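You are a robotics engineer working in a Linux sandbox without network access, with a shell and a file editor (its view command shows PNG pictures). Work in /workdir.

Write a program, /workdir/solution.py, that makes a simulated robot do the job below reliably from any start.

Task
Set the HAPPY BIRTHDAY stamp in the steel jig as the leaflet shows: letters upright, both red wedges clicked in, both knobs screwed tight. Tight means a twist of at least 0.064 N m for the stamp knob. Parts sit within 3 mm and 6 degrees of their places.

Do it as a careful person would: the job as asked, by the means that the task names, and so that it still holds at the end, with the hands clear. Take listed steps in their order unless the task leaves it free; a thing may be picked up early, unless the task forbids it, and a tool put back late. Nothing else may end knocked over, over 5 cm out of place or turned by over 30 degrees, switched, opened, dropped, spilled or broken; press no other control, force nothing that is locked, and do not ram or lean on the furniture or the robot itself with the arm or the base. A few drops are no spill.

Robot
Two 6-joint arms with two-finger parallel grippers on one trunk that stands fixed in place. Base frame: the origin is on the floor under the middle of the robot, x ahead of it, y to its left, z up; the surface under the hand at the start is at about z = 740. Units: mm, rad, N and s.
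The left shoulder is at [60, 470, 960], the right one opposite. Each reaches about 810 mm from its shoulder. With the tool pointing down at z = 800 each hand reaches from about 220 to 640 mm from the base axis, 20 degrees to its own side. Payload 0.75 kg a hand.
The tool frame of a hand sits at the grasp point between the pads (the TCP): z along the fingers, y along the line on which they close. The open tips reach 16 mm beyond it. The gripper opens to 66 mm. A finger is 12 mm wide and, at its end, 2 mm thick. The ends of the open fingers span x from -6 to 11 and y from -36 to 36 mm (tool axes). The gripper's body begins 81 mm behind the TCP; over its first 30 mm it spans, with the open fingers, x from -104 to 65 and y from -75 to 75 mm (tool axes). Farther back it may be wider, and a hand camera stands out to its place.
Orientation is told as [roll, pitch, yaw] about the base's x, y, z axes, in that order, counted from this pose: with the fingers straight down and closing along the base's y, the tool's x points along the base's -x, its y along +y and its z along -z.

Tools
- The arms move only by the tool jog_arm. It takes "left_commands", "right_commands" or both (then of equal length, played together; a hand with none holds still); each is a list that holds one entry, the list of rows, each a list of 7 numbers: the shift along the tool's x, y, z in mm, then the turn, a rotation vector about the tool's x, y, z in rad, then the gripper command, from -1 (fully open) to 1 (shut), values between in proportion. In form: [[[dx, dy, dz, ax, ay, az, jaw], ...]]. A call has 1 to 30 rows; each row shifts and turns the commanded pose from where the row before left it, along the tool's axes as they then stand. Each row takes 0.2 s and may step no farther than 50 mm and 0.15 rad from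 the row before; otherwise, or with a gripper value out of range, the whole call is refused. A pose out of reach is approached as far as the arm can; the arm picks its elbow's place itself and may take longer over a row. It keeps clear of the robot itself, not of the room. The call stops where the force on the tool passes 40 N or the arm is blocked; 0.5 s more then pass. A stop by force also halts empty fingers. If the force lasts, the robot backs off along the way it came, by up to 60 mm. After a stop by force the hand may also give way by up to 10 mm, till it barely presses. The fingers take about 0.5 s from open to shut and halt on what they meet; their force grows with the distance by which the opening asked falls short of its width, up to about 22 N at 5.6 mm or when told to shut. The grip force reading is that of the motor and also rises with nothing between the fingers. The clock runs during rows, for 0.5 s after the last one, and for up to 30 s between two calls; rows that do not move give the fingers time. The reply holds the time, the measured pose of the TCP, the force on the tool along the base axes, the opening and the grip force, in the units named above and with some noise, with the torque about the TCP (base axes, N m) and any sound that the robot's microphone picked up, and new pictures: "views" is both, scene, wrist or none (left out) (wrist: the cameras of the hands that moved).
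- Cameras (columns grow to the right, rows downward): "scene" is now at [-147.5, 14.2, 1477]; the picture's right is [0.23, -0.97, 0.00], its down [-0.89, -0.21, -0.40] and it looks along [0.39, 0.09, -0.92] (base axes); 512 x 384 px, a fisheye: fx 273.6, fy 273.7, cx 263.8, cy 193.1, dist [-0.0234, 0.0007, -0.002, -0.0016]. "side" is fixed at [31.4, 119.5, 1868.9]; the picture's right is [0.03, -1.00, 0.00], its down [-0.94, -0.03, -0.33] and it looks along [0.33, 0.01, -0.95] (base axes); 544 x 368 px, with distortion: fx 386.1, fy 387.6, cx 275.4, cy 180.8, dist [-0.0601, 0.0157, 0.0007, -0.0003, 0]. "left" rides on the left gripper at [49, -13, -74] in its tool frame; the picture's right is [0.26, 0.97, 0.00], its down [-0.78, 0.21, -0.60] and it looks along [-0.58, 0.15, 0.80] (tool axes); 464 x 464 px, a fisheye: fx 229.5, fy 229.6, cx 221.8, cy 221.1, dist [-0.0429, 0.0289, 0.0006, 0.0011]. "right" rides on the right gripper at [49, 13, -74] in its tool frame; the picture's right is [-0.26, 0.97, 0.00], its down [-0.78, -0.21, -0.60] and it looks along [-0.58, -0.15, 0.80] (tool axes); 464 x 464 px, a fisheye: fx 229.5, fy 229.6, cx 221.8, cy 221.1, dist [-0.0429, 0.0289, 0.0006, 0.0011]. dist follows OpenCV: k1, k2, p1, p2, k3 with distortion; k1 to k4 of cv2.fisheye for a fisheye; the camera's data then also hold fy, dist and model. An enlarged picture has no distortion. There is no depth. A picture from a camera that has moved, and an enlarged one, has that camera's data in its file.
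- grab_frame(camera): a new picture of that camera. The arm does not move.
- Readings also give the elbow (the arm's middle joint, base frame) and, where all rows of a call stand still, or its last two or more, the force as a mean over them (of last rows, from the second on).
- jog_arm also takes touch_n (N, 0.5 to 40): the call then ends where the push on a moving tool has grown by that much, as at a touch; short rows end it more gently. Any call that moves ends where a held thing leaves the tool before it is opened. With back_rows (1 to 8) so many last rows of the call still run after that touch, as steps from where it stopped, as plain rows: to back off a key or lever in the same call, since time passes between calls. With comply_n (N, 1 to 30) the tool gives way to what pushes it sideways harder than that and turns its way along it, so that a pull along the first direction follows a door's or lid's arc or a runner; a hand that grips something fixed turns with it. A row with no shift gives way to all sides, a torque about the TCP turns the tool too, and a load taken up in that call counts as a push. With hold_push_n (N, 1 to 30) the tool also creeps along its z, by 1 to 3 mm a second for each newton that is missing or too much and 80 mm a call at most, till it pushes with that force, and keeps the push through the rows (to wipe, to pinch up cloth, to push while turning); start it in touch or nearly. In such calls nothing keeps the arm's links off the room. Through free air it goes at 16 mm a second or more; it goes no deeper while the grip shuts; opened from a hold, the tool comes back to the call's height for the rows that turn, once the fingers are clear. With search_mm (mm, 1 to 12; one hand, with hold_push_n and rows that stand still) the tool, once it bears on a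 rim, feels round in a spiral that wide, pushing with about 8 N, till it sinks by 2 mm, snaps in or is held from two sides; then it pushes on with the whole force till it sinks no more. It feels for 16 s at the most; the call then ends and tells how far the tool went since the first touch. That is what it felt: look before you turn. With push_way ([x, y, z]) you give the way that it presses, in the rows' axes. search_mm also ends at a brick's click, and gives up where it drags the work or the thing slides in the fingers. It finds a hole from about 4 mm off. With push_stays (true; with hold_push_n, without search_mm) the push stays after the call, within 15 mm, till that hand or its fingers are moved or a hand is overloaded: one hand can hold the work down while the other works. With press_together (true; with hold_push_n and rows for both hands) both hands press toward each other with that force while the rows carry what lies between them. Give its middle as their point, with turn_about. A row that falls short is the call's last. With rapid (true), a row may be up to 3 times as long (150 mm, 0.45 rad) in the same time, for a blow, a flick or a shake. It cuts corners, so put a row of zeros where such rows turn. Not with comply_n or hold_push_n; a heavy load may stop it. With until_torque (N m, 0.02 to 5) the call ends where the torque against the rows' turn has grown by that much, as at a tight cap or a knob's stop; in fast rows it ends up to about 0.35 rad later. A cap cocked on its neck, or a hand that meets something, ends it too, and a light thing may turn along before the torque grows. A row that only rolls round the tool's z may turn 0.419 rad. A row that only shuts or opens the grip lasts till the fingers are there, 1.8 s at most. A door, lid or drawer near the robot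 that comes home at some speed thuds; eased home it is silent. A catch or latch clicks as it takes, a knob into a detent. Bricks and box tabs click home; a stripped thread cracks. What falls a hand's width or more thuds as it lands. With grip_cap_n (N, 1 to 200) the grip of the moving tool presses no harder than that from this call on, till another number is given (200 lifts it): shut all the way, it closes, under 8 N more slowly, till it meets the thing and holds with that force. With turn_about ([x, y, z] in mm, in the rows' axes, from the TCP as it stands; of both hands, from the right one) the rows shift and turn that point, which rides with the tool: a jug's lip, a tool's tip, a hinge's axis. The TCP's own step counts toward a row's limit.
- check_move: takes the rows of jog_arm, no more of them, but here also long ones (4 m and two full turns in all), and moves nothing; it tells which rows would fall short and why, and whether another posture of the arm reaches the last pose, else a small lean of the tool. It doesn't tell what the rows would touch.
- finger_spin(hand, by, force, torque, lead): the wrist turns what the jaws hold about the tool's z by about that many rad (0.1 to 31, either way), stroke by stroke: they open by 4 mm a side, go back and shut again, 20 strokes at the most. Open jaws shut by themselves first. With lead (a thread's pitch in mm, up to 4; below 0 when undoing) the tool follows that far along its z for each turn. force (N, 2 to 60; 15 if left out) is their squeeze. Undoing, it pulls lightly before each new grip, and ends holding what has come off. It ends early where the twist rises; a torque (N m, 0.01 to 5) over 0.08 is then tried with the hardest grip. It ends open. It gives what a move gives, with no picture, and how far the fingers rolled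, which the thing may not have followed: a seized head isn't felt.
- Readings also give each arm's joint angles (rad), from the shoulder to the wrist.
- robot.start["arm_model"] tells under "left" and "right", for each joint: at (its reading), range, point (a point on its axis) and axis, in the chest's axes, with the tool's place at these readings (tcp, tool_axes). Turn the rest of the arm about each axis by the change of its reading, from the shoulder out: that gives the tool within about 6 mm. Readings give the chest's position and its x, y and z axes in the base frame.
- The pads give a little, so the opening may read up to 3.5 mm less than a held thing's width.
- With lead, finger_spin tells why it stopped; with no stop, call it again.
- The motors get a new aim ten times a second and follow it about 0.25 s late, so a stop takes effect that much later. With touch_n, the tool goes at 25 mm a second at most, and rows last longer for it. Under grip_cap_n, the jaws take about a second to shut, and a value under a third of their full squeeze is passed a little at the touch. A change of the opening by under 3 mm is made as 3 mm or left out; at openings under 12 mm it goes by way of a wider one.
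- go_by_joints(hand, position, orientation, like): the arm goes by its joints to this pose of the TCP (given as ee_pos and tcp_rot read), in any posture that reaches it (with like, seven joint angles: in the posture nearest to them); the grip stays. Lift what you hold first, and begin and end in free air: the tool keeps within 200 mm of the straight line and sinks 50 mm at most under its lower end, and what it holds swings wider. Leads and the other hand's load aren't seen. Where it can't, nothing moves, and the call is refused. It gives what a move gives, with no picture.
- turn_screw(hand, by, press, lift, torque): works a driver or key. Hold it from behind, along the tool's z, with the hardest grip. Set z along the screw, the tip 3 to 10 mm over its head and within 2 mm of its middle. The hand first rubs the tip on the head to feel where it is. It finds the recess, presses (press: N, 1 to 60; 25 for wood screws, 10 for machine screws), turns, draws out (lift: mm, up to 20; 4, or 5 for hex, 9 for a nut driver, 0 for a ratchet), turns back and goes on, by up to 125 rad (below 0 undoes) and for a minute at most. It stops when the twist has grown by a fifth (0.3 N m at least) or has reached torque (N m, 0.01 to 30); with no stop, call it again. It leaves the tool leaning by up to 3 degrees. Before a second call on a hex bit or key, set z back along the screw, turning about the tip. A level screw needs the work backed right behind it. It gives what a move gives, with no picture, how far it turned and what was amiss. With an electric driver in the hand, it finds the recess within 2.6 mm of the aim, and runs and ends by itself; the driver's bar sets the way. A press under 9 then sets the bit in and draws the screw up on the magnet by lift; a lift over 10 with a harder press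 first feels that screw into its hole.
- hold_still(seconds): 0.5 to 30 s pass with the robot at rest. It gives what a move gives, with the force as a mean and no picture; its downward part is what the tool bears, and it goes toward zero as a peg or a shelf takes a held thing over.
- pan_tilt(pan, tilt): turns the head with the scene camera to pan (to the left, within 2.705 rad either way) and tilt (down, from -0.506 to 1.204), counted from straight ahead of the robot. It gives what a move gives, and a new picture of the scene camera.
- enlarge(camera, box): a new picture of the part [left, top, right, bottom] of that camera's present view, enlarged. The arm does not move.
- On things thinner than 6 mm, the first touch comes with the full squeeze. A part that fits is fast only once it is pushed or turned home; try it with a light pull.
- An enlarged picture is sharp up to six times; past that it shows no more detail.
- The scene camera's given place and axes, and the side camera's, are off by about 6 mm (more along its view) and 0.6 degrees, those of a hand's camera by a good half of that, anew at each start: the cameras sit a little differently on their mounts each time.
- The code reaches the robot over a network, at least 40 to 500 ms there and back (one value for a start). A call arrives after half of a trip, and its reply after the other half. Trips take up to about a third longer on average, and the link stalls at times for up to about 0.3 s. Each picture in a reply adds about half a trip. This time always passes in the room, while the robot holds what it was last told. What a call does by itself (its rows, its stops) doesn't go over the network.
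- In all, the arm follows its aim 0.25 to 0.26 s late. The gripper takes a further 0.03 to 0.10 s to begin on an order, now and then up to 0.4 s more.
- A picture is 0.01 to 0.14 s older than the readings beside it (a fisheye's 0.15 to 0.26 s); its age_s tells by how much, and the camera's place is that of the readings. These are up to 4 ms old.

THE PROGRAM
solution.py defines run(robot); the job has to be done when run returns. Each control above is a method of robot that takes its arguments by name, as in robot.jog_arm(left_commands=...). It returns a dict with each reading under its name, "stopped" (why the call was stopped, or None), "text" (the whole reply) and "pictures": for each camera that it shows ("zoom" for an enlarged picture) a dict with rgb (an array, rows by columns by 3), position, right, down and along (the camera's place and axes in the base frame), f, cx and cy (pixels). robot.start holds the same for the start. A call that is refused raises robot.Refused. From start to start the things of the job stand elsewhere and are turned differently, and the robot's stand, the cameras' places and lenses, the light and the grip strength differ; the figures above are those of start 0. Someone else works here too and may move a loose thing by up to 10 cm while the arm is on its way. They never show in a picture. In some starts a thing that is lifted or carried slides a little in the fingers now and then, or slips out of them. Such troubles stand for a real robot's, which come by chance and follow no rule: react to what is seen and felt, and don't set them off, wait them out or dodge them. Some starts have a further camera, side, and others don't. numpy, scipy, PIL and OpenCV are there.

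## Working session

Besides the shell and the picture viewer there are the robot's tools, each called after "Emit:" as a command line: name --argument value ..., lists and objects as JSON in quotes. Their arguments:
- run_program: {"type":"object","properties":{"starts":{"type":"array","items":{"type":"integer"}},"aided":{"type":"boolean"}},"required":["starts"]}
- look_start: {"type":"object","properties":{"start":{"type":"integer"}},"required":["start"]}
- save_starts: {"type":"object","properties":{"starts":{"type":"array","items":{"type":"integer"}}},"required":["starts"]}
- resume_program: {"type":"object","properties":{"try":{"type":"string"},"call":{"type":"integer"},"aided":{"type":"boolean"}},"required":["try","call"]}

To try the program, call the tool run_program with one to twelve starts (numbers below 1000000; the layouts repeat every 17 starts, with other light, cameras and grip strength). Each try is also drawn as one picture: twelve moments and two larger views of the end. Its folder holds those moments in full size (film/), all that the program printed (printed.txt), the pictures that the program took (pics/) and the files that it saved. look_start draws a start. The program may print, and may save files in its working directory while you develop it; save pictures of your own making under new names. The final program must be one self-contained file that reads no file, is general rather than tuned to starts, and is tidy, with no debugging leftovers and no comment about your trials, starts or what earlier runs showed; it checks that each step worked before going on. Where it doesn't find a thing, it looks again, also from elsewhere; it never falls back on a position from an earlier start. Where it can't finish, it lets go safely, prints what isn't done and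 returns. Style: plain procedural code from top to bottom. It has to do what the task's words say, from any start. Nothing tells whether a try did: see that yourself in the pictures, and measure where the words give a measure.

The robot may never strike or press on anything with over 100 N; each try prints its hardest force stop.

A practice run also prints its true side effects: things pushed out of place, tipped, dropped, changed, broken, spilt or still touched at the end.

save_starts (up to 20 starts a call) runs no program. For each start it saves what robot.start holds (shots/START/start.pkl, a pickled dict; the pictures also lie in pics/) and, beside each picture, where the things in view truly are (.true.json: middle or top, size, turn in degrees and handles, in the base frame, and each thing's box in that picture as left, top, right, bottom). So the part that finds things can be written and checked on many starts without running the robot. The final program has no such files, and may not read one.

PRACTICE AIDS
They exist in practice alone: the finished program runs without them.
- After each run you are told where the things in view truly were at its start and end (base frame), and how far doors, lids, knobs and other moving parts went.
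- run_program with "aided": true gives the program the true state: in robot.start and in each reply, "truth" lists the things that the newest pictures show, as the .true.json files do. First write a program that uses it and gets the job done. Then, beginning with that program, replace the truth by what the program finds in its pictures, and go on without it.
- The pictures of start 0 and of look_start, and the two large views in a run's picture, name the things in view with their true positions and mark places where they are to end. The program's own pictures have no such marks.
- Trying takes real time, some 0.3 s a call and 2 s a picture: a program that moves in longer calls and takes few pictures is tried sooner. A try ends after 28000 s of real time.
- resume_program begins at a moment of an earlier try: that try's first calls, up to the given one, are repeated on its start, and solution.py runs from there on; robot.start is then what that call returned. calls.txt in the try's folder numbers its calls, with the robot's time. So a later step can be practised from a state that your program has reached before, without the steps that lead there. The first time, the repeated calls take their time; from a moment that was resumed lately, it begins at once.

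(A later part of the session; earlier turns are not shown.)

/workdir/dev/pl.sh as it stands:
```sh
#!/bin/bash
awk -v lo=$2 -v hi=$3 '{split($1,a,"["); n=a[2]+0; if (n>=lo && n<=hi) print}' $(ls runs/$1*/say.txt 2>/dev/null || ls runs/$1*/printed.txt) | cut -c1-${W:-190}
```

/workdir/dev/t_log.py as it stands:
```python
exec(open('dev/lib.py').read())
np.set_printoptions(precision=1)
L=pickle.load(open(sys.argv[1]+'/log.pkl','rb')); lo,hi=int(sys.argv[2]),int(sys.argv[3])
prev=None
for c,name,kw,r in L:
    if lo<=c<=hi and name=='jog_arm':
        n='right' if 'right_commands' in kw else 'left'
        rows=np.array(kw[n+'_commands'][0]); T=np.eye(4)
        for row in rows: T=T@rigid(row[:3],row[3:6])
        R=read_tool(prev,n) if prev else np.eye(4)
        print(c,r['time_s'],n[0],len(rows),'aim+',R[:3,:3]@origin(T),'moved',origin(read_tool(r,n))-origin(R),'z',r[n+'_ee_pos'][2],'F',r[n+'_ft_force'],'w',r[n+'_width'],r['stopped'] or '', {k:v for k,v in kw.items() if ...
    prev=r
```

View /tmp/m.png

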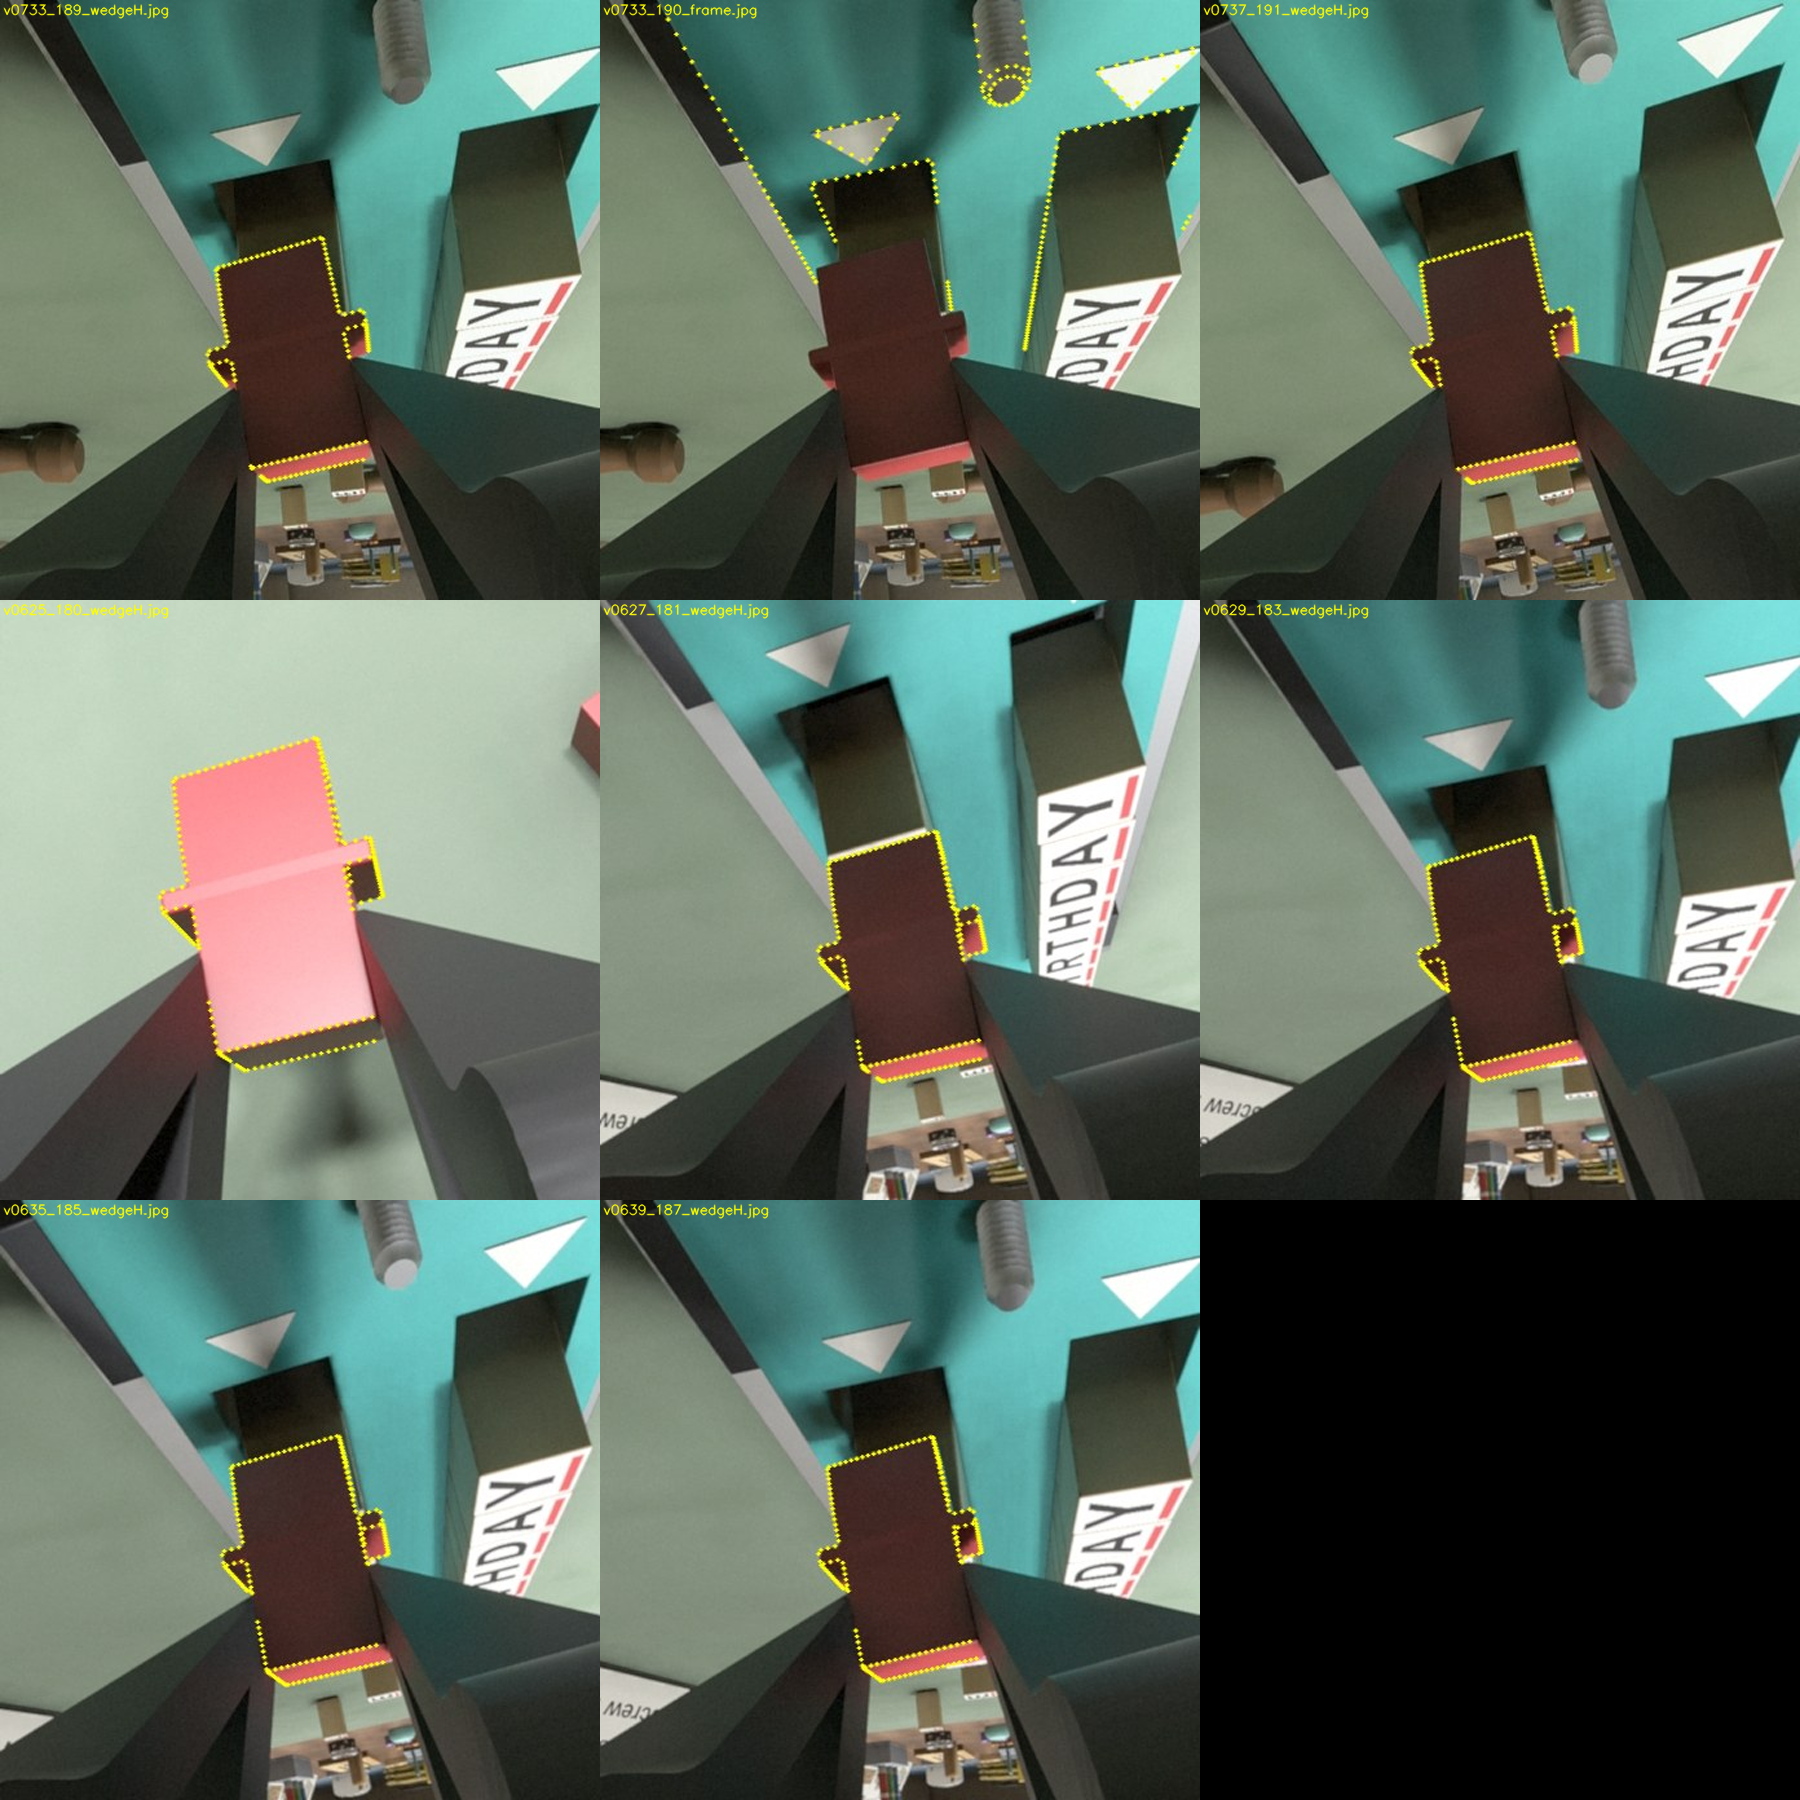

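```bash
cd /workdir; W=150 dev/pl.sh 028_start128 955 1035 | grep -v "fit . frame" | grep -v "IN FRAME" | head -50; python3 dev/t_log.py runs/028_start128 960 977; W=150 dev/pl.sh 028_start131 770 790; grep LOWER runs/028_start130/say.txt
```

```text
[959 1763s]   fit l knob share 0.90 [-0.68 -0.11 -0.93] [ 0.2  -0.37 -0.  ] z 28.8 w 44.5
[959 1763s]   height 20.53 turned 8.0 twist 0.04
[966 1780s]   fit l knob share 0.94 [-0.23 -0.01  0.29] [-0.08 -0.17 -0.  ] z 28.6 w 44.3
[966 1780s]   height 20.82 turned 9.6 twist -0.04
[976 1793s] TROUBLE the left hand does not get where it is sent 
[980 1799s] STROKE left 21 4.999999999999918
[982 1800s]   fit l knob share 0.96 [-0.46 -0.26 -0.04] [ 0.41 -0.15 -0.  ] z 28.7 w 65.9
[982 1800s]   height 20.49 turned 0.0 twist 0.05
[991 1820s]   fit l knob share 0.93 [-0.66 -0.21 -0.49] [ 0.29 -0.28 -0.  ] z 28.4 w 44.3
[991 1820s]   height 20.01 turned 1.6 twist 0.01
[998 1837s]   fit l knob share 0.93 [-0.71 -0.12 -0.22] [ 0.17 -0.46  0.  ] z 28.1 w 44.3
[998 1837s]   height 19.79 turned 3.2 twist 0.03
[1006 1855s]   fit l knob share 0.92 [-0.47 -0.11 -0.03] [ 0.09 -0.29 -0.  ] z 27.8 w 44.5
[1006 1855s]   height 19.76 turned 4.8 twist 0.02
[1013 1870s]   fit l knob share 0.92 [-0.25 -0.01 -0.01] [-0.03 -0.16  0.  ] z 27.6 w 44.2
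[1013 1870s]   height 19.75 turned 6.4 twist -0.00
[1023 1883s] TROUBLE the left hand does not get where it is sent 
[1027 1890s] STROKE left 21 4.999999999999918
[1029 1892s]   fit l knob share 0.98 [-0.57 -0.28 -0.15] [ 0.57 -0.23  0.  ] z 28.0 w 65.9
[1029 1892s]   height 19.41 turned 0.0 twist 0.05
960 1764.9 l 3 aim+ [-0.5 -1.6 -0.2] moved [-0.9 -1.4 -0.1] z 816.5 F [-17.5, 17.5, 0.5] w 44.5  
961 1766.5 l 4 aim+ [0. 0. 0.] moved [0.1 0.  0. ] z 816.5 F [-2.6, 3.7, 4.5] w 26.4  
962 1772.4 l 18 aim+ [-1.8  1.1 -6.6] moved [-0.6 -2.3  0. ] z 816.5 F [8.3, -8.1, 11.4] w 26.4  {'until_torque': 0.1}
963 1773.8 l 4 aim+ [ 2.8 -4.4 18.8] moved [-0.6 -1.   4.2] z 820.7 F [-15.6, 14.7, -2.6] w 26.2  
964 1775.4 l 4 aim+ [0. 0. 0.] moved [ 0.5 -0.3 -2.7] z 818.0 F [10.0, -9.9, 0.8] w 44.3  
965 1779.8 l 19 aim+ [ -1.4   3.6 -12. ] moved [ 1.2  3.2 -2.8] z 815.2 F [6.6, -4.5, 2.4] w 44.3  
967 1781.3 l 3 aim+ [ 4.3 -1.5 24.6] moved [-1.8  0.7  0. ] z 815.2 F [13.7, -14.1, -4.2] w 44.3  
968 1782.6 l 3 aim+ [ -2.2   4.5 -22.5] moved [ 2.9 -0.2  3.2] z 818.4 F [-15.2, 14.1, 1.3] w 44.3  
969 1783.8 l 3 aim+ [ 1.  -4.9 21.3] moved [-1.7  1.  -5.9] z 812.5 F [17.7, -15.8, -4.3] w 44.3  
970 1785.0 l 3 aim+ [ 0.8 -1.9  6.5] moved [ 0.8 -1.7  6.8] z 819.3 F [1.2, 0.1, -4.7] w 44.3  
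971 1786.3 l 3 aim+ [ -1.9   4.5 -16.9] moved [ -2.1   1.5 -11. ] z 808.3 F [17.2, -16.8, -0.9] w 44.3  
972 1787.7 l 4 aim+ [-0.4  1.3 -5. ] moved [ 3.7 -1.3 15. ] z 823.3 F [-17.0, 16.0, 1.1] w 44.3  
973 1788.9 l 3 aim+ [ 1.4 -3.2 16.3] moved [ -2.6   1.  -10.2] z 813.1 F [12.7, -11.9, -4.5] w 44.3  
974 1790.2 l 3 aim+ [ 1.4 -0.9  6. ] moved [ 1.1 -1.5  7.3] z 820.4 F [21.2, -20.5, -2.9] w 44.3  
975 1791.4 l 3 aim+ [ -6.2   6.6 -33.6] moved [-0.5  2.9 -9. ] z 811.4 F [-10.8, 10.3, 0.7] w 44.3  
976 1792.6 l 3 aim+ [-0.2 -3.4  7.6] moved [ 0.3 -3.6  8.6] z 820.0 F [-9.4, 9.8, 2.0] w 44.3  
977 1793.8 l 3 aim+ [ 2.9 -2.6 15.8] moved [ 1.7 -2.4  8.4] z 828.4 F [6.0, -5.2, 1.6] w 44.3  
[771 1395s]     glide 3 miss [1.43 0.72 0.27] [0.15 0.01 0.13] [-11.7, -5.2, 3.9]
[772 1396s]     glide 1 miss [ 0.53 -0.35 -2.19] [ 0.03 -0.21  0.18] [-12.8, -8.2, 9.2]
[779 1412s]   fit r frame share 0.54 [-0.38  1.3  -0.51] [-0.28  0.3   0.11] z 7.6 w 65.9
[779 1412s]   fit r wedge share 0.53 [1.3  1.23 4.7 ] [-1.79 -0.03 -0.34] z 13.6 w 65.9
[779 1412s]   IN FRAME [1.31 0.63 4.71] [-1.79 -0.03 -0.34]
[779 1412s] TROUBLE the wedge is not seen in its place 
[781 1414s]   fit r frame share 0.57 [-0.75  1.37 -0.24] [-0.17  0.28  0.19] z 7.9 w 65.9
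[781 1414s]   fit r wedge share 0.46 [1.08 0.91 2.91] [-0.86 -1.07  0.07] z 11.9 w 65.9
[781 1414s]   IN FRAME [1.44 0.63 2.91] [-0.86 -1.07  0.07]
[786 1421s] PRESS 5 [ 0.61 -0.96  2.75] [3.8, 5.5, 10.7] [-0.08 -0.21  0.09]
[787 1423s] PRESS 9 [ 0.65 -0.67  2.85] [0.9, 0.8, 13.6] [-0.12 -0.32  0.09]
[788 1424s] REPLY jog_arm {} None ['heard: snap']
[788 1424s] PRESS 13 [ 1.32 -0.17  3.84] [3.8, 4.0, 15.7] [-0.08 -0.52  0.09]
[135 285s]   LOWER 0 [-1.03  0.87  3.85] [-0.09  0.83 -0.19]
[137 289s]   LOWER 2 [-1.07  1.13  3.29] [-0.32  1.33  0.05]
[139 292s]   LOWER 4 [-2.5   1.5   4.43] [-0.03  1.66 -0.37]
[151 311s]   LOWER 0 [-2.69  1.94  4.18] [ 0.17  1.85 -0.54]
[153 314s]   LOWER 2 [-1.4   1.18  3.97] [ 0.09  1.54 -0.25]
[155 318s]   LOWER 4 [-0.93  1.18  4.  ] [ 0.13  1.47 -0.32]
[167 336s]   LOWER 0 [-1.72  1.68  3.51] [-0.26  1.62 -0.13]
[169 340s]   LOWER 2 [-0.75  0.91  1.34] [-0.34  0.46 -0.03]
```

```bash
cd /workdir; wc src/*.py; cat src/p1*.py src/p2*.py src/p3*.py
```

```text
  149   692  5646 src/p1_geometry.py
  147  1120  7728 src/p2_models.py
  106   770  5653 src/p3_fit.py
   86   636  4369 src/p4_letters.py
  195  1155  9609 src/p5_survey.py
  140   772  6093 src/p6_arms.py
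  108   732  5404 src/p7_clearance.py
  178  1092  9278 src/p8_calibration.py
  140   945  7714 src/p9_plan.py
  258  1363 10799 src/pa_skills.py
  147   922  7318 src/pb_search.py
  282  1709 13541 src/pc_steps.py
   59   313  2866 src/pz_main.py
 1995 12221 96018 total
"""Sets the HAPPY BIRTHDAY stamp in its steel jig, in the order that the leaflet gives.

The head camera finds the parts, and the stamps serve as landmarks for calibrating cameras and joints.
Each part is measured again by a hand camera before it is gripped, while it is held and once it is placed.
Units are mm, rad, N and s. A pose is a 4 x 4 matrix in the base frame unless it is said otherwise.
"""
import itertools
from collections import Counter

import cv2
import numpy as np
from numpy.linalg import inv, norm
from scipy import ndimage
from scipy.optimize import least_squares
from scipy.spatial import ConvexHull
from scipy.spatial.transform import Rotation


class Record:
    """A bundle of named values."""

    def __init__(self, **values):
        vars(self).update(values)


class Trouble(Exception):
    """A step has not worked."""


# ---------------------------------------------------------------- poses and cameras

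X, Y, Z = np.eye(3)
DEG = np.pi / 180
TABLE = 740.0


def rigid(shift=(0, 0, 0), turn=(0, 0, 0)):
    """The pose with this origin and rotation vector; arrays of them give arrays of poses."""
    shift, turn = np.broadcast_arrays(np.asarray(shift, float), np.asarray(turn, float))
    pose = np.zeros(shift.shape[:-1] + (4, 4))
    if turn.size:
        pose[..., :3, :3] = Rotation.from_rotvec(turn.reshape(-1, 3).copy()).as_matrix().reshape(turn.shape + (3,))
    pose[..., :3, 3] = shift
    pose[..., 3, 3] = 1
    return pose


def about(axis, angle):
    return rigid(turn=np.multiply.outer(angle, axis))


def origin(pose):
    return pose[..., :3, 3]


def turn_of(pose):
    return Rotation.from_matrix(pose[..., :3, :3]).as_rotvec()


def heading(pose):
    return np.arctan2(pose[1, 0], pose[0, 0])


def carry(pose, points):
    """Points given in a pose's own axes, in the axes that the pose is given in."""
    points = np.asarray(points, float)
    moved = points @ np.swapaxes(pose[..., :3, :3], -1, -2)
    return moved + (origin(pose) if points.ndim == 1 else origin(pose)[..., None, :])


def unit(vectors):
    return vectors / (norm(vectors, axis=-1, keepdims=True) + 1e-12)


def view_of(picture):
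    """A picture of the robot's with its camera's nominal pose."""
    u, _, vt = np.linalg.svd(np.array([picture['right'], picture['down'], picture['along']], float).T)
    pose = rigid(picture['position'])
    pose[:3, :3] = u @ vt
    return Record(rgb=np.asarray(picture['rgb']), pose=pose,
                  focal=np.array([picture['f'], picture.get('fy', picture['f'])], float),
                  centre=np.array([picture['cx'], picture['cy']], float),
                  fisheye=picture['dist'] if picture.get('model') == 'fisheye' else None)


def project(view, points):
    local = (np.asarray(points, float) - origin(view.pose)) @ view.pose[:3, :3]
    if view.fisheye is None:
        return local[..., :2] / np.maximum(local[..., 2:], 1e-3) * view.focal + view.centre
    angle = np.arctan2(norm(local[..., :2], axis=-1, keepdims=True), local[..., 2:])
    radius = angle * np.polyval([*view.fisheye[::-1], 1], angle ** 2)
    return unit(local[..., :2]) * radius * view.focal + view.centre


def rays(view, pixels):
    """The directions in which a view without distortion sees these pixels."""
    flat = (np.asarray(pixels, float) - view.centre) / view.focal
    return np.concatenate([flat, np.ones_like(flat[..., :1])], -1) @ view.pose[:3, :3].T


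def on_level(view, pixels, height):
    way = rays(view, pixels)
    return origin(view.pose) + way * (height - view.pose[2, 3]) / way[..., 2:]


def in_picture(view, pixels, border):
    size = np.array(view.rgb.shape[1::-1])
    return ((pixels >= border) & (pixels <= size - 1 - border)).all(-1)


def sample(image, pixels):
    pixels = pixels.astype(np.float32)
    return cv2.remap(image, pixels[..., 0], pixels[..., 1], cv2.INTER_LINEAR, borderMode=cv2.BORDER_REPLICATE)


# ---------------------------------------------------------------- the arms' kinematics

UPPER_ARM, FOREARM, HAND = np.array([59.55, 0, 300]), 300.0, 199.8
SIDES = {'left': 1, 'right': -1}
DOWN = np.diag([-1.0, 1, -1, 1])


def links(arm, joints):
    """The poses of upper arm, forearm and tool at these joint angles."""
    q = np.moveaxis(np.asarray(joints, float), -1, 0)
    upper = rigid(arm.shoulder, np.multiply.outer(q[0], Z)) @ about(Y, q[1])
    fore = upper @ rigid(UPPER_ARM, np.multiply.outer(q[2], Y))
    wrist = fore @ rigid(FOREARM * Z, np.multiply.outer(q[3], Z)) @ about(Y, q[4])
    return upper, fore, wrist @ rigid(HAND * Z, np.multiply.outer(q[5], Z))


def tool_at(arm, joints):
    return links(arm, joints)[2]


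def joints_for(arm, tool):
    """The joint angles, elbow up and wrist bent down, for poses of the tool; nan where out of reach."""
    wrist = origin(tool) - HAND * tool[..., :3, 2] - arm.shoulder
    upper, lean = norm(UPPER_ARM), np.arctan2(UPPER_ARM[0], UPPER_ARM[2])
    cosine = ((wrist ** 2).sum(-1) - upper ** 2 - FOREARM ** 2) / (2 * upper * FOREARM)
    bend = np.arccos(np.clip(cosine, -1, 1))
    waist = np.arctan2(wrist[..., 1], wrist[..., 0])
    slope = np.arctan2(norm(wrist[..., :2], axis=-1), wrist[..., 2])
    shoulder = slope - np.arctan2(FOREARM * np.sin(bend), upper + FOREARM * np.cos(bend)) - lean
    rest = about(Y, -shoulder - bend - lean) @ about(Z, -waist) @ tool
    joints = np.stack([waist, shoulder, bend + lean, np.arctan2(rest[..., 1, 2], rest[..., 0, 2]),
                       np.arccos(np.clip(rest[..., 2, 2], -1, 1)),
                       np.arctan2(rest[..., 2, 1], -rest[..., 2, 0])], -1)
    return np.where((np.abs(cosine) <= 1)[..., None], joints, np.nan)


# ---------------------------------------------------------------- the parts' shapes

def block(xs, ys, zs):
    return np.array(list(itertools.product(xs, ys, zs)), float)


def turned(profile, x=0.0, sides=32):
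    """The corners of a solid of revolution about z, from its (height, radius) pairs."""
    angles = (np.arange(sides) + 0.5) * 2 * np.pi / sides
    return np.array([(x + r * np.cos(a), r * np.sin(a), z) for z, r in profile for a in angles])


def patch(xs, ys, z):
    return np.array([(xs[0], ys[0], z), (xs[1], ys[0], z), (xs[1], ys[1], z), (xs[0], ys[1], z)], float)


def faces_of(solid):
    return np.unique(ConvexHull(solid).equations.round(5), axis=0)


def shape_of(solids, marks=(), spacing=1.5, bevel=0.15):
    """A part's model from convex solids and polygons painted on it.

    It holds points along the outer edges, each with the edge's direction and the normals of its two faces.
    The edges show a little inside the solids' own, by the bevel.
    """
    faces = [faces_of(solid) for solid in solids]
    edges = []
    for solid, planes in zip(solids, faces):
        on = np.abs(solid @ planes[:, :3].T + planes[:, 3]) < 0.01
        for i, j in zip(*np.nonzero(np.triu(on.T.astype(int) @ on == 2, 1))):
            edges.append((*solid[on[:, i] & on[:, j]], planes[i, :3], planes[j, :3]))
    for mark in marks:
        normal = unit(np.cross(mark[1] - mark[0], mark[2] - mark[1]))
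        edges += [(a, b, normal, normal) for a, b in zip(mark, np.roll(mark, 1, 0))]
    rows = []
    for a, b, first, second in edges:
        count = max(1, int(norm(b - a) / spacing))
        rows += [(a + (b - a) * (k + 0.5) / count, unit(b - a), first, second) for k in range(count)]
    points, ways, first, second = np.array(rows).transpose(1, 0, 2)
    fold = (first * second).sum(1)
    buried = np.zeros(len(points), bool)
    for own, other in ((first, second), (second, first)):
        probe = points + 0.4 * unit(other - fold[:, None] * own) - 0.03 * own
        for planes in faces:
            buried |= (probe @ planes[:, :3].T + planes[:, 3] < 0).all(1) & (fold < 0.9999)
    keep = ~buried
    points = points - bevel * (first + second) * ((fold < 0.9999) / (1 + fold))[:, None]
    faces = [planes + (0, 0, 0, bevel) for planes in faces]
    corners = np.vstack(solids)
    return Record(solids=solids, faces=faces, points=points[keep], ways=ways[keep], first=first[keep],
                  second=second[keep], sharp=((fold < 0.87) | (fold > 0.9999))[keep], corners=corners,
                  middle=(corners.min(0) + corners.max(0)) / 2)


STAMP_HEIGHT, STAMP_DEPTH = 36.0, 20.0
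FRAME_HEIGHT, SLOT_END, SLOT_MIDDLE, STUD_X, STUD_TOP = 16.0, 71.5, 21.0, 96.0, 28.0
JIG_HEIGHT = 8.0
RED_LINE = (-6.7, 6.7), (-8.9, -6.8)


def frame_shape():
    heights, along = (0, FRAME_HEIGHT), (-SLOT_END, SLOT_END)
    solids = [block(along, (-10.5, 10.5), heights)]
    marks = []
    for s in (-1, 1):
        solids += [block(along, (31.5 * s, 40 * s), heights), block((SLOT_END * s, 114 * s), (-40, 40), heights),
                   turned([(FRAME_HEIGHT, 3), (STUD_TOP - 0.8, 3), (STUD_TOP, 2.2)], STUD_X * s, 16)]
        y = SLOT_MIDDLE * s
        marks.append(np.array([(74, y, FRAME_HEIGHT), (83, y - 7, FRAME_HEIGHT), (83, y + 7, FRAME_HEIGHT)], float))
    return shape_of(solids, marks, 2.0)


def jig_shape():
    stop = np.vstack([block((-15, 15), (0, 8), (JIG_HEIGHT,)), block((-15, 15), (0,), (13,)),
                      block((-15, 15), (2.5, 8), (16,))])
    places = [rigid((x, 40.5, 0)) for x in (-85, 85)] + [rigid((114.6, 0, 0), -90 * DEG * Z)]
    stops = [carry(about(Z, a) @ place, stop) for a in (0, np.pi) for place in places]
    tabs = [block((127.5 * s, 148 * s), (-12, 12), (0, 4)) for s in (-1, 1)]
    return shape_of(stops + tabs + [block((-127.5, 127.5), (-53.2, 53.2), (0, JIG_HEIGHT))], spacing=2.0)


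def wedge_shape():
    """Upright, with the origin on the floor of the slot that it sits in."""
    body = np.vstack([block((-4.5, 4.5), (-9.75, 9.75), (0.4,)), block((-6.55, 6.55), (-9.75, 9.75), (10, 38))])
    return shape_of([body] + [block((-6.55, 6.55), (9.75 * s, 13.55 * s), (16.1, 18.9)) for s in (-1, 1)], spacing=1.0)


def knob_shape():
    """Upright, with the mouth of its hole at the origin."""
    hole = turned([(0, 3.3)], sides=12)[::-1]
    return shape_of([turned([(0, 10.5), (1, 11), (22, 8.5)]), turned([(22, 8.5), (29, 14), (41, 14), (46, 9)])],
                    [hole], 1.0, 0.0)


# A finger at its tip and at its root: its span in x, its span in y outward from the opening, and its z.
FINGER = ((-1.94, 7.55), (-14.7, 20.5)), ((-0.09, 2.8), (3.45, 15.2)), (16.23, -20.2)
FINGERTIP = np.array([2.8, 0, 14.8])


def resting(shape, turn):
    """The pose, turned like another, in which a shape touches the level z = 0 with its middle over the origin."""
    turn = rigid(-origin(turn)) @ turn
    return rigid(-carry(turn, shape.middle) * (1, 1, 0) - carry(turn, shape.corners)[:, 2].min() * Z) @ turn


def kind_of(name, shape, colour, rests, twins=(0,), grips=(), rounding=0.0):
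    """A kind of part.

    Rests are the turns in which it can lie on a level, the steadiest first. Twins are the turns about its own z
    that change nothing. Grips are the (axis, point, width) at which the fingertips may close on it; they give the
    grasps, which are poses of the tool in the part's axes.
    """
    rests = [resting(shape, rigid(turn=turn)) for turn in rests]
    boxes = [(rigid((s.min(0) + s.max(0)) / 2), np.ptp(s, axis=0) / 2, rounding) for s in shape.solids]
    leans = about(Z, np.array([0, np.pi]))[:, None] @ about(Y, np.arange(0, 360, 5) * DEG) @ rigid(-FINGERTIP)
    grasps = [(rigid(point, np.cross(Y, axis) * np.pi / 2) @ lean, width)
              for axis, point, width in grips for lean in leans.reshape(-1, 4, 4)]
    return Record(name=name, shape=shape, colour=colour, rests=rests, twins=about(Z, np.array(twins) * DEG),
                  grasps=np.array([grasp for grasp, _ in grasps]), widths=np.array([width for _, width in grasps]),
                  boxes=boxes, radius=norm(shape.corners - shape.middle, axis=1).max())


def stamp_kind(length, marks, twins):
    wood = block((-length / 2, length / 2), (-10, 10), (3, STAMP_HEIGHT))
    rubber = block((1 - length / 2, length / 2 - 1), (-9, 9), (0, 3))
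    shape = shape_of([wood, rubber], marks, 1.0)
    grips = [(axis, (0, 0, z), width) for z in (23, 14, 30) for axis, width in ((Y, STAMP_DEPTH), (X, length))]
    return kind_of('stamp', shape, 'tan', [0 * X, 90 * DEG * Y, 90 * DEG * X, np.pi * X], twins, grips)


LETTER_STAMP = stamp_kind(16.0, [patch(*RED_LINE, STAMP_HEIGHT)], (0,))
FLOWER_STAMP = stamp_kind(24.0, [], (0, 180))
STAMPS = [LETTER_STAMP, FLOWER_STAMP]
FRAME = kind_of('frame', frame_shape(), 'teal', [0 * X], (0,), [(Y, (x, 0, 7), 21.0) for x in (0, -15, 15)])
WEDGE = kind_of('wedge', wedge_shape(), 'red', [90 * DEG * Y, 180 * DEG * X], (0, 180),
                [(Y, (0, 0, 28), 19.5), (Y, (0, 0, 8), 19.5), (Z, (0, 0, 19), 37.6)])
KNOB = kind_of('knob', knob_shape(), 'brown', [86 * DEG * Y, 0 * X, 180 * DEG * X], range(0, 360, 15),
               [(Y, (0, 0, 35), 28.0), (Z, (0, 0, 23), 46.0)], 8.0)
JIG = kind_of('jig', jig_shape(), 'grey', [0 * X], (0, 180))
FINISHED = kind_of('finished', shape_of([block((-114, 114), (-40, 40), (0, 38)),
                                         block((-110, 110), (-14, 14), (38, 62))]), 'teal', [0 * X])
DRAWING = kind_of('drawing', shape_of([block((-194, 194), (117, 257), (-0.1, 0))], (), 8.0, 0.0), 'teal', [0 * X])
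DRAWING.rests = [rigid(-94 * Y, 60 * DEG * X)]
LEAFLET = kind_of('leaflet', shape_of([block((-211, 211), (0, 305), (-40, 0))], spacing=8.0), 'grey', [0 * X])


# ---------------------------------------------------------------- fitting a shape to a picture's edges

def hidden_by(faces, eye, points, margin):
    """Which points lie behind a convex solid, grown by a margin, as seen from the eye."""
    near = faces[:, :3] @ eye + faces[:, 3] - margin
    far = points @ faces[:, :3].T + faces[:, 3] - margin
    crossing = near / (near - far + 1e-12)
    enter = np.where((near > 0) & (far <= 0), crossing, 0).max(1)
    leave = np.where((near <= 0) & (far > 0), crossing, 1).min(1)
    return (enter < leave) & ~((near > 0) & (far > 0)).any(1)


def edges_in_view(view, shape, pose, screens):
    """Which of a shape's edge points a view shows. Screens are the (faces, pose, margin) of other solids."""
    eye = carry(inv(pose), origin(view.pose))
    first, second = (((eye - shape.points) * normal).sum(1) > 0 for normal in (shape.first, shape.second))
    shown = (first != second) | (first & second & shape.sharp)
    shown = np.flatnonzero(shown & in_picture(view, project(view, carry(pose, shape.points)), 5))
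    for faces, place, margin in [(faces, pose, -0.15) for faces in shape.faces] + screens:
        back = inv(place)
        shown = shown[~hidden_by(faces, carry(back, origin(view.pose)), carry(back @ pose, shape.points[shown]), margin)]
    return shown


def edges_across(view, pixels, normals, reach):
    """The picture's edges along each normal: their offsets in pixels, and how clear each is, from 0 to 1."""
    steps = np.arange(-reach - 4, reach + 5)
    along = normals[:, ::-1] * (1, -1)
    grid = (pixels[:, None, None] + steps[:, None, None] * normals[:, None, None]
            + np.arange(-3, 4)[:, None] * along[:, None, None])
    strip = sample(view.rgb, grid.reshape(len(pixels), -1, 2)).reshape(len(pixels), len(steps), -1, 3)
    strip = strip.mean(2, dtype=np.float32)
    level = ndimage.uniform_filter1d(strip, 7, axis=1) + 10
    slope = ndimage.gaussian_filter1d(strip, 1.0, axis=1, order=1)
    grey = level / level.sum(2, keepdims=True) * slope.sum(2, keepdims=True)
    size = norm(grey, axis=2) + 2.5 * norm(slope - grey, axis=2)
    before, after = np.roll(size, 1, 1), np.roll(size, -1, 1)
    crisp = size - (np.roll(size, 3, 1) + np.roll(size, -3, 1)) / 2
    contrast = np.maximum(crisp - 1.5 * np.median(size), 0) / level.mean(2)
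    clear = np.where((size > before) & (size >= after), contrast / (contrast + 0.04), 0)
    offsets = steps + np.clip(0.5 * (before - after) / (before - 2 * size + after - 1e-9), -0.5, 0.5)
    return offsets[:, 4:-4], clear[:, 4:-4]


GUESSES = np.vstack([np.zeros(6), np.random.default_rng(0).normal(size=(2500, 6))])


def fit(views, shape, pose, spread, axes=None, screens=()):
    """Fit a shape's pose to the edges in some views.

    Spread is how far the given pose may be off: three shifts and three turns in degrees, in the base's axes or in
    those of the pose `axes`. Returns the pose and the share of its edges that were found.
    """
    pivot = rigid(carry(pose, shape.middle))
    if axes is not None:
        pivot[:3, :3] = axes[:3, :3]
    local = inv(pivot) @ pose
    spread = np.asarray(spread, float) * np.repeat([1, DEG], 3)

    def posed(x):
        return pivot @ rigid((x * spread)[..., :3], (x * spread)[..., 3:]) @ local

    def measure(x, reach):
        """The edges near the outline at x, and how far each unit of x moves the outline across them."""
        poses, lines = posed(x + np.vstack([np.zeros(6), 0.01 * np.eye(6)])), []
        for view in views:
            shown = edges_in_view(view, shape, poses[0], list(screens))
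            shown = shown[::1 + len(shown) // 500]
            if len(shown):
                pixels = project(view, carry(poses, shape.points[shown]))
                ahead = project(view, carry(poses[0], shape.points[shown] + 0.01 * shape.ways[shown]))
                normals = unit(ahead - pixels[0])[:, ::-1] * (1, -1)
                lines.append((view, pixels[0], normals, 100 * ((pixels[1:] - pixels[0]) * normals).sum(2).T))
        if sum(len(line[1]) for line in lines) < 12:
            return None
        slopes = np.vstack([line[3] for line in lines])
        scale = np.sqrt((slopes ** 2).sum(1).mean())
        reach = int(np.clip(reach * scale, 5, 90))
        offsets, clear = (np.vstack(part) for part in zip(*(edges_across(*line[:3], reach) for line in lines)))
        return slopes, scale, reach, offsets, clear

    x = np.zeros(6)
    for width in (1.0, 0.35, 0.12):
        found = measure(x, 3 * width)
        if found is None:
            return pose, 0.0
        slopes, scale, reach, offsets, clear = found
        if width * scale < 1:
            break
        blur = max(0.8, 0.2 * width * scale)
        score = np.minimum(ndimage.gaussian_filter1d(clear, blur, axis=1, mode='constant') * blur * 2.5, 1)
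        columns = np.clip(np.rint(width * GUESSES @ slopes.T).astype(int) + reach, 0, 2 * reach)
        total = score[np.arange(len(score)), columns].mean(1) - 0.004 * ((x + width * GUESSES) ** 2).sum(1)
        x = x + width * GUESSES[total.argmax()]
    for blurs in ((3, 2, 2, 1.5), (1.5, 1, 1, 1)):
        slopes, _, _, offsets, clear = measure(x, 0) or found
        step, rows = np.zeros(6), np.arange(len(slopes))
        for blur in blurs:
            weights = clear * np.exp(-0.5 * ((offsets - (slopes @ step)[:, None]) / blur) ** 2)
            best = weights.argmax(1)
            weighted = slopes.T * weights[rows, best]
            step = np.linalg.solve(weighted @ slopes + np.eye(6), weighted @ offsets[rows, best] - x)
        x = x + step
    return posed(x), (weights[rows, best] > 0.15).mean()
```

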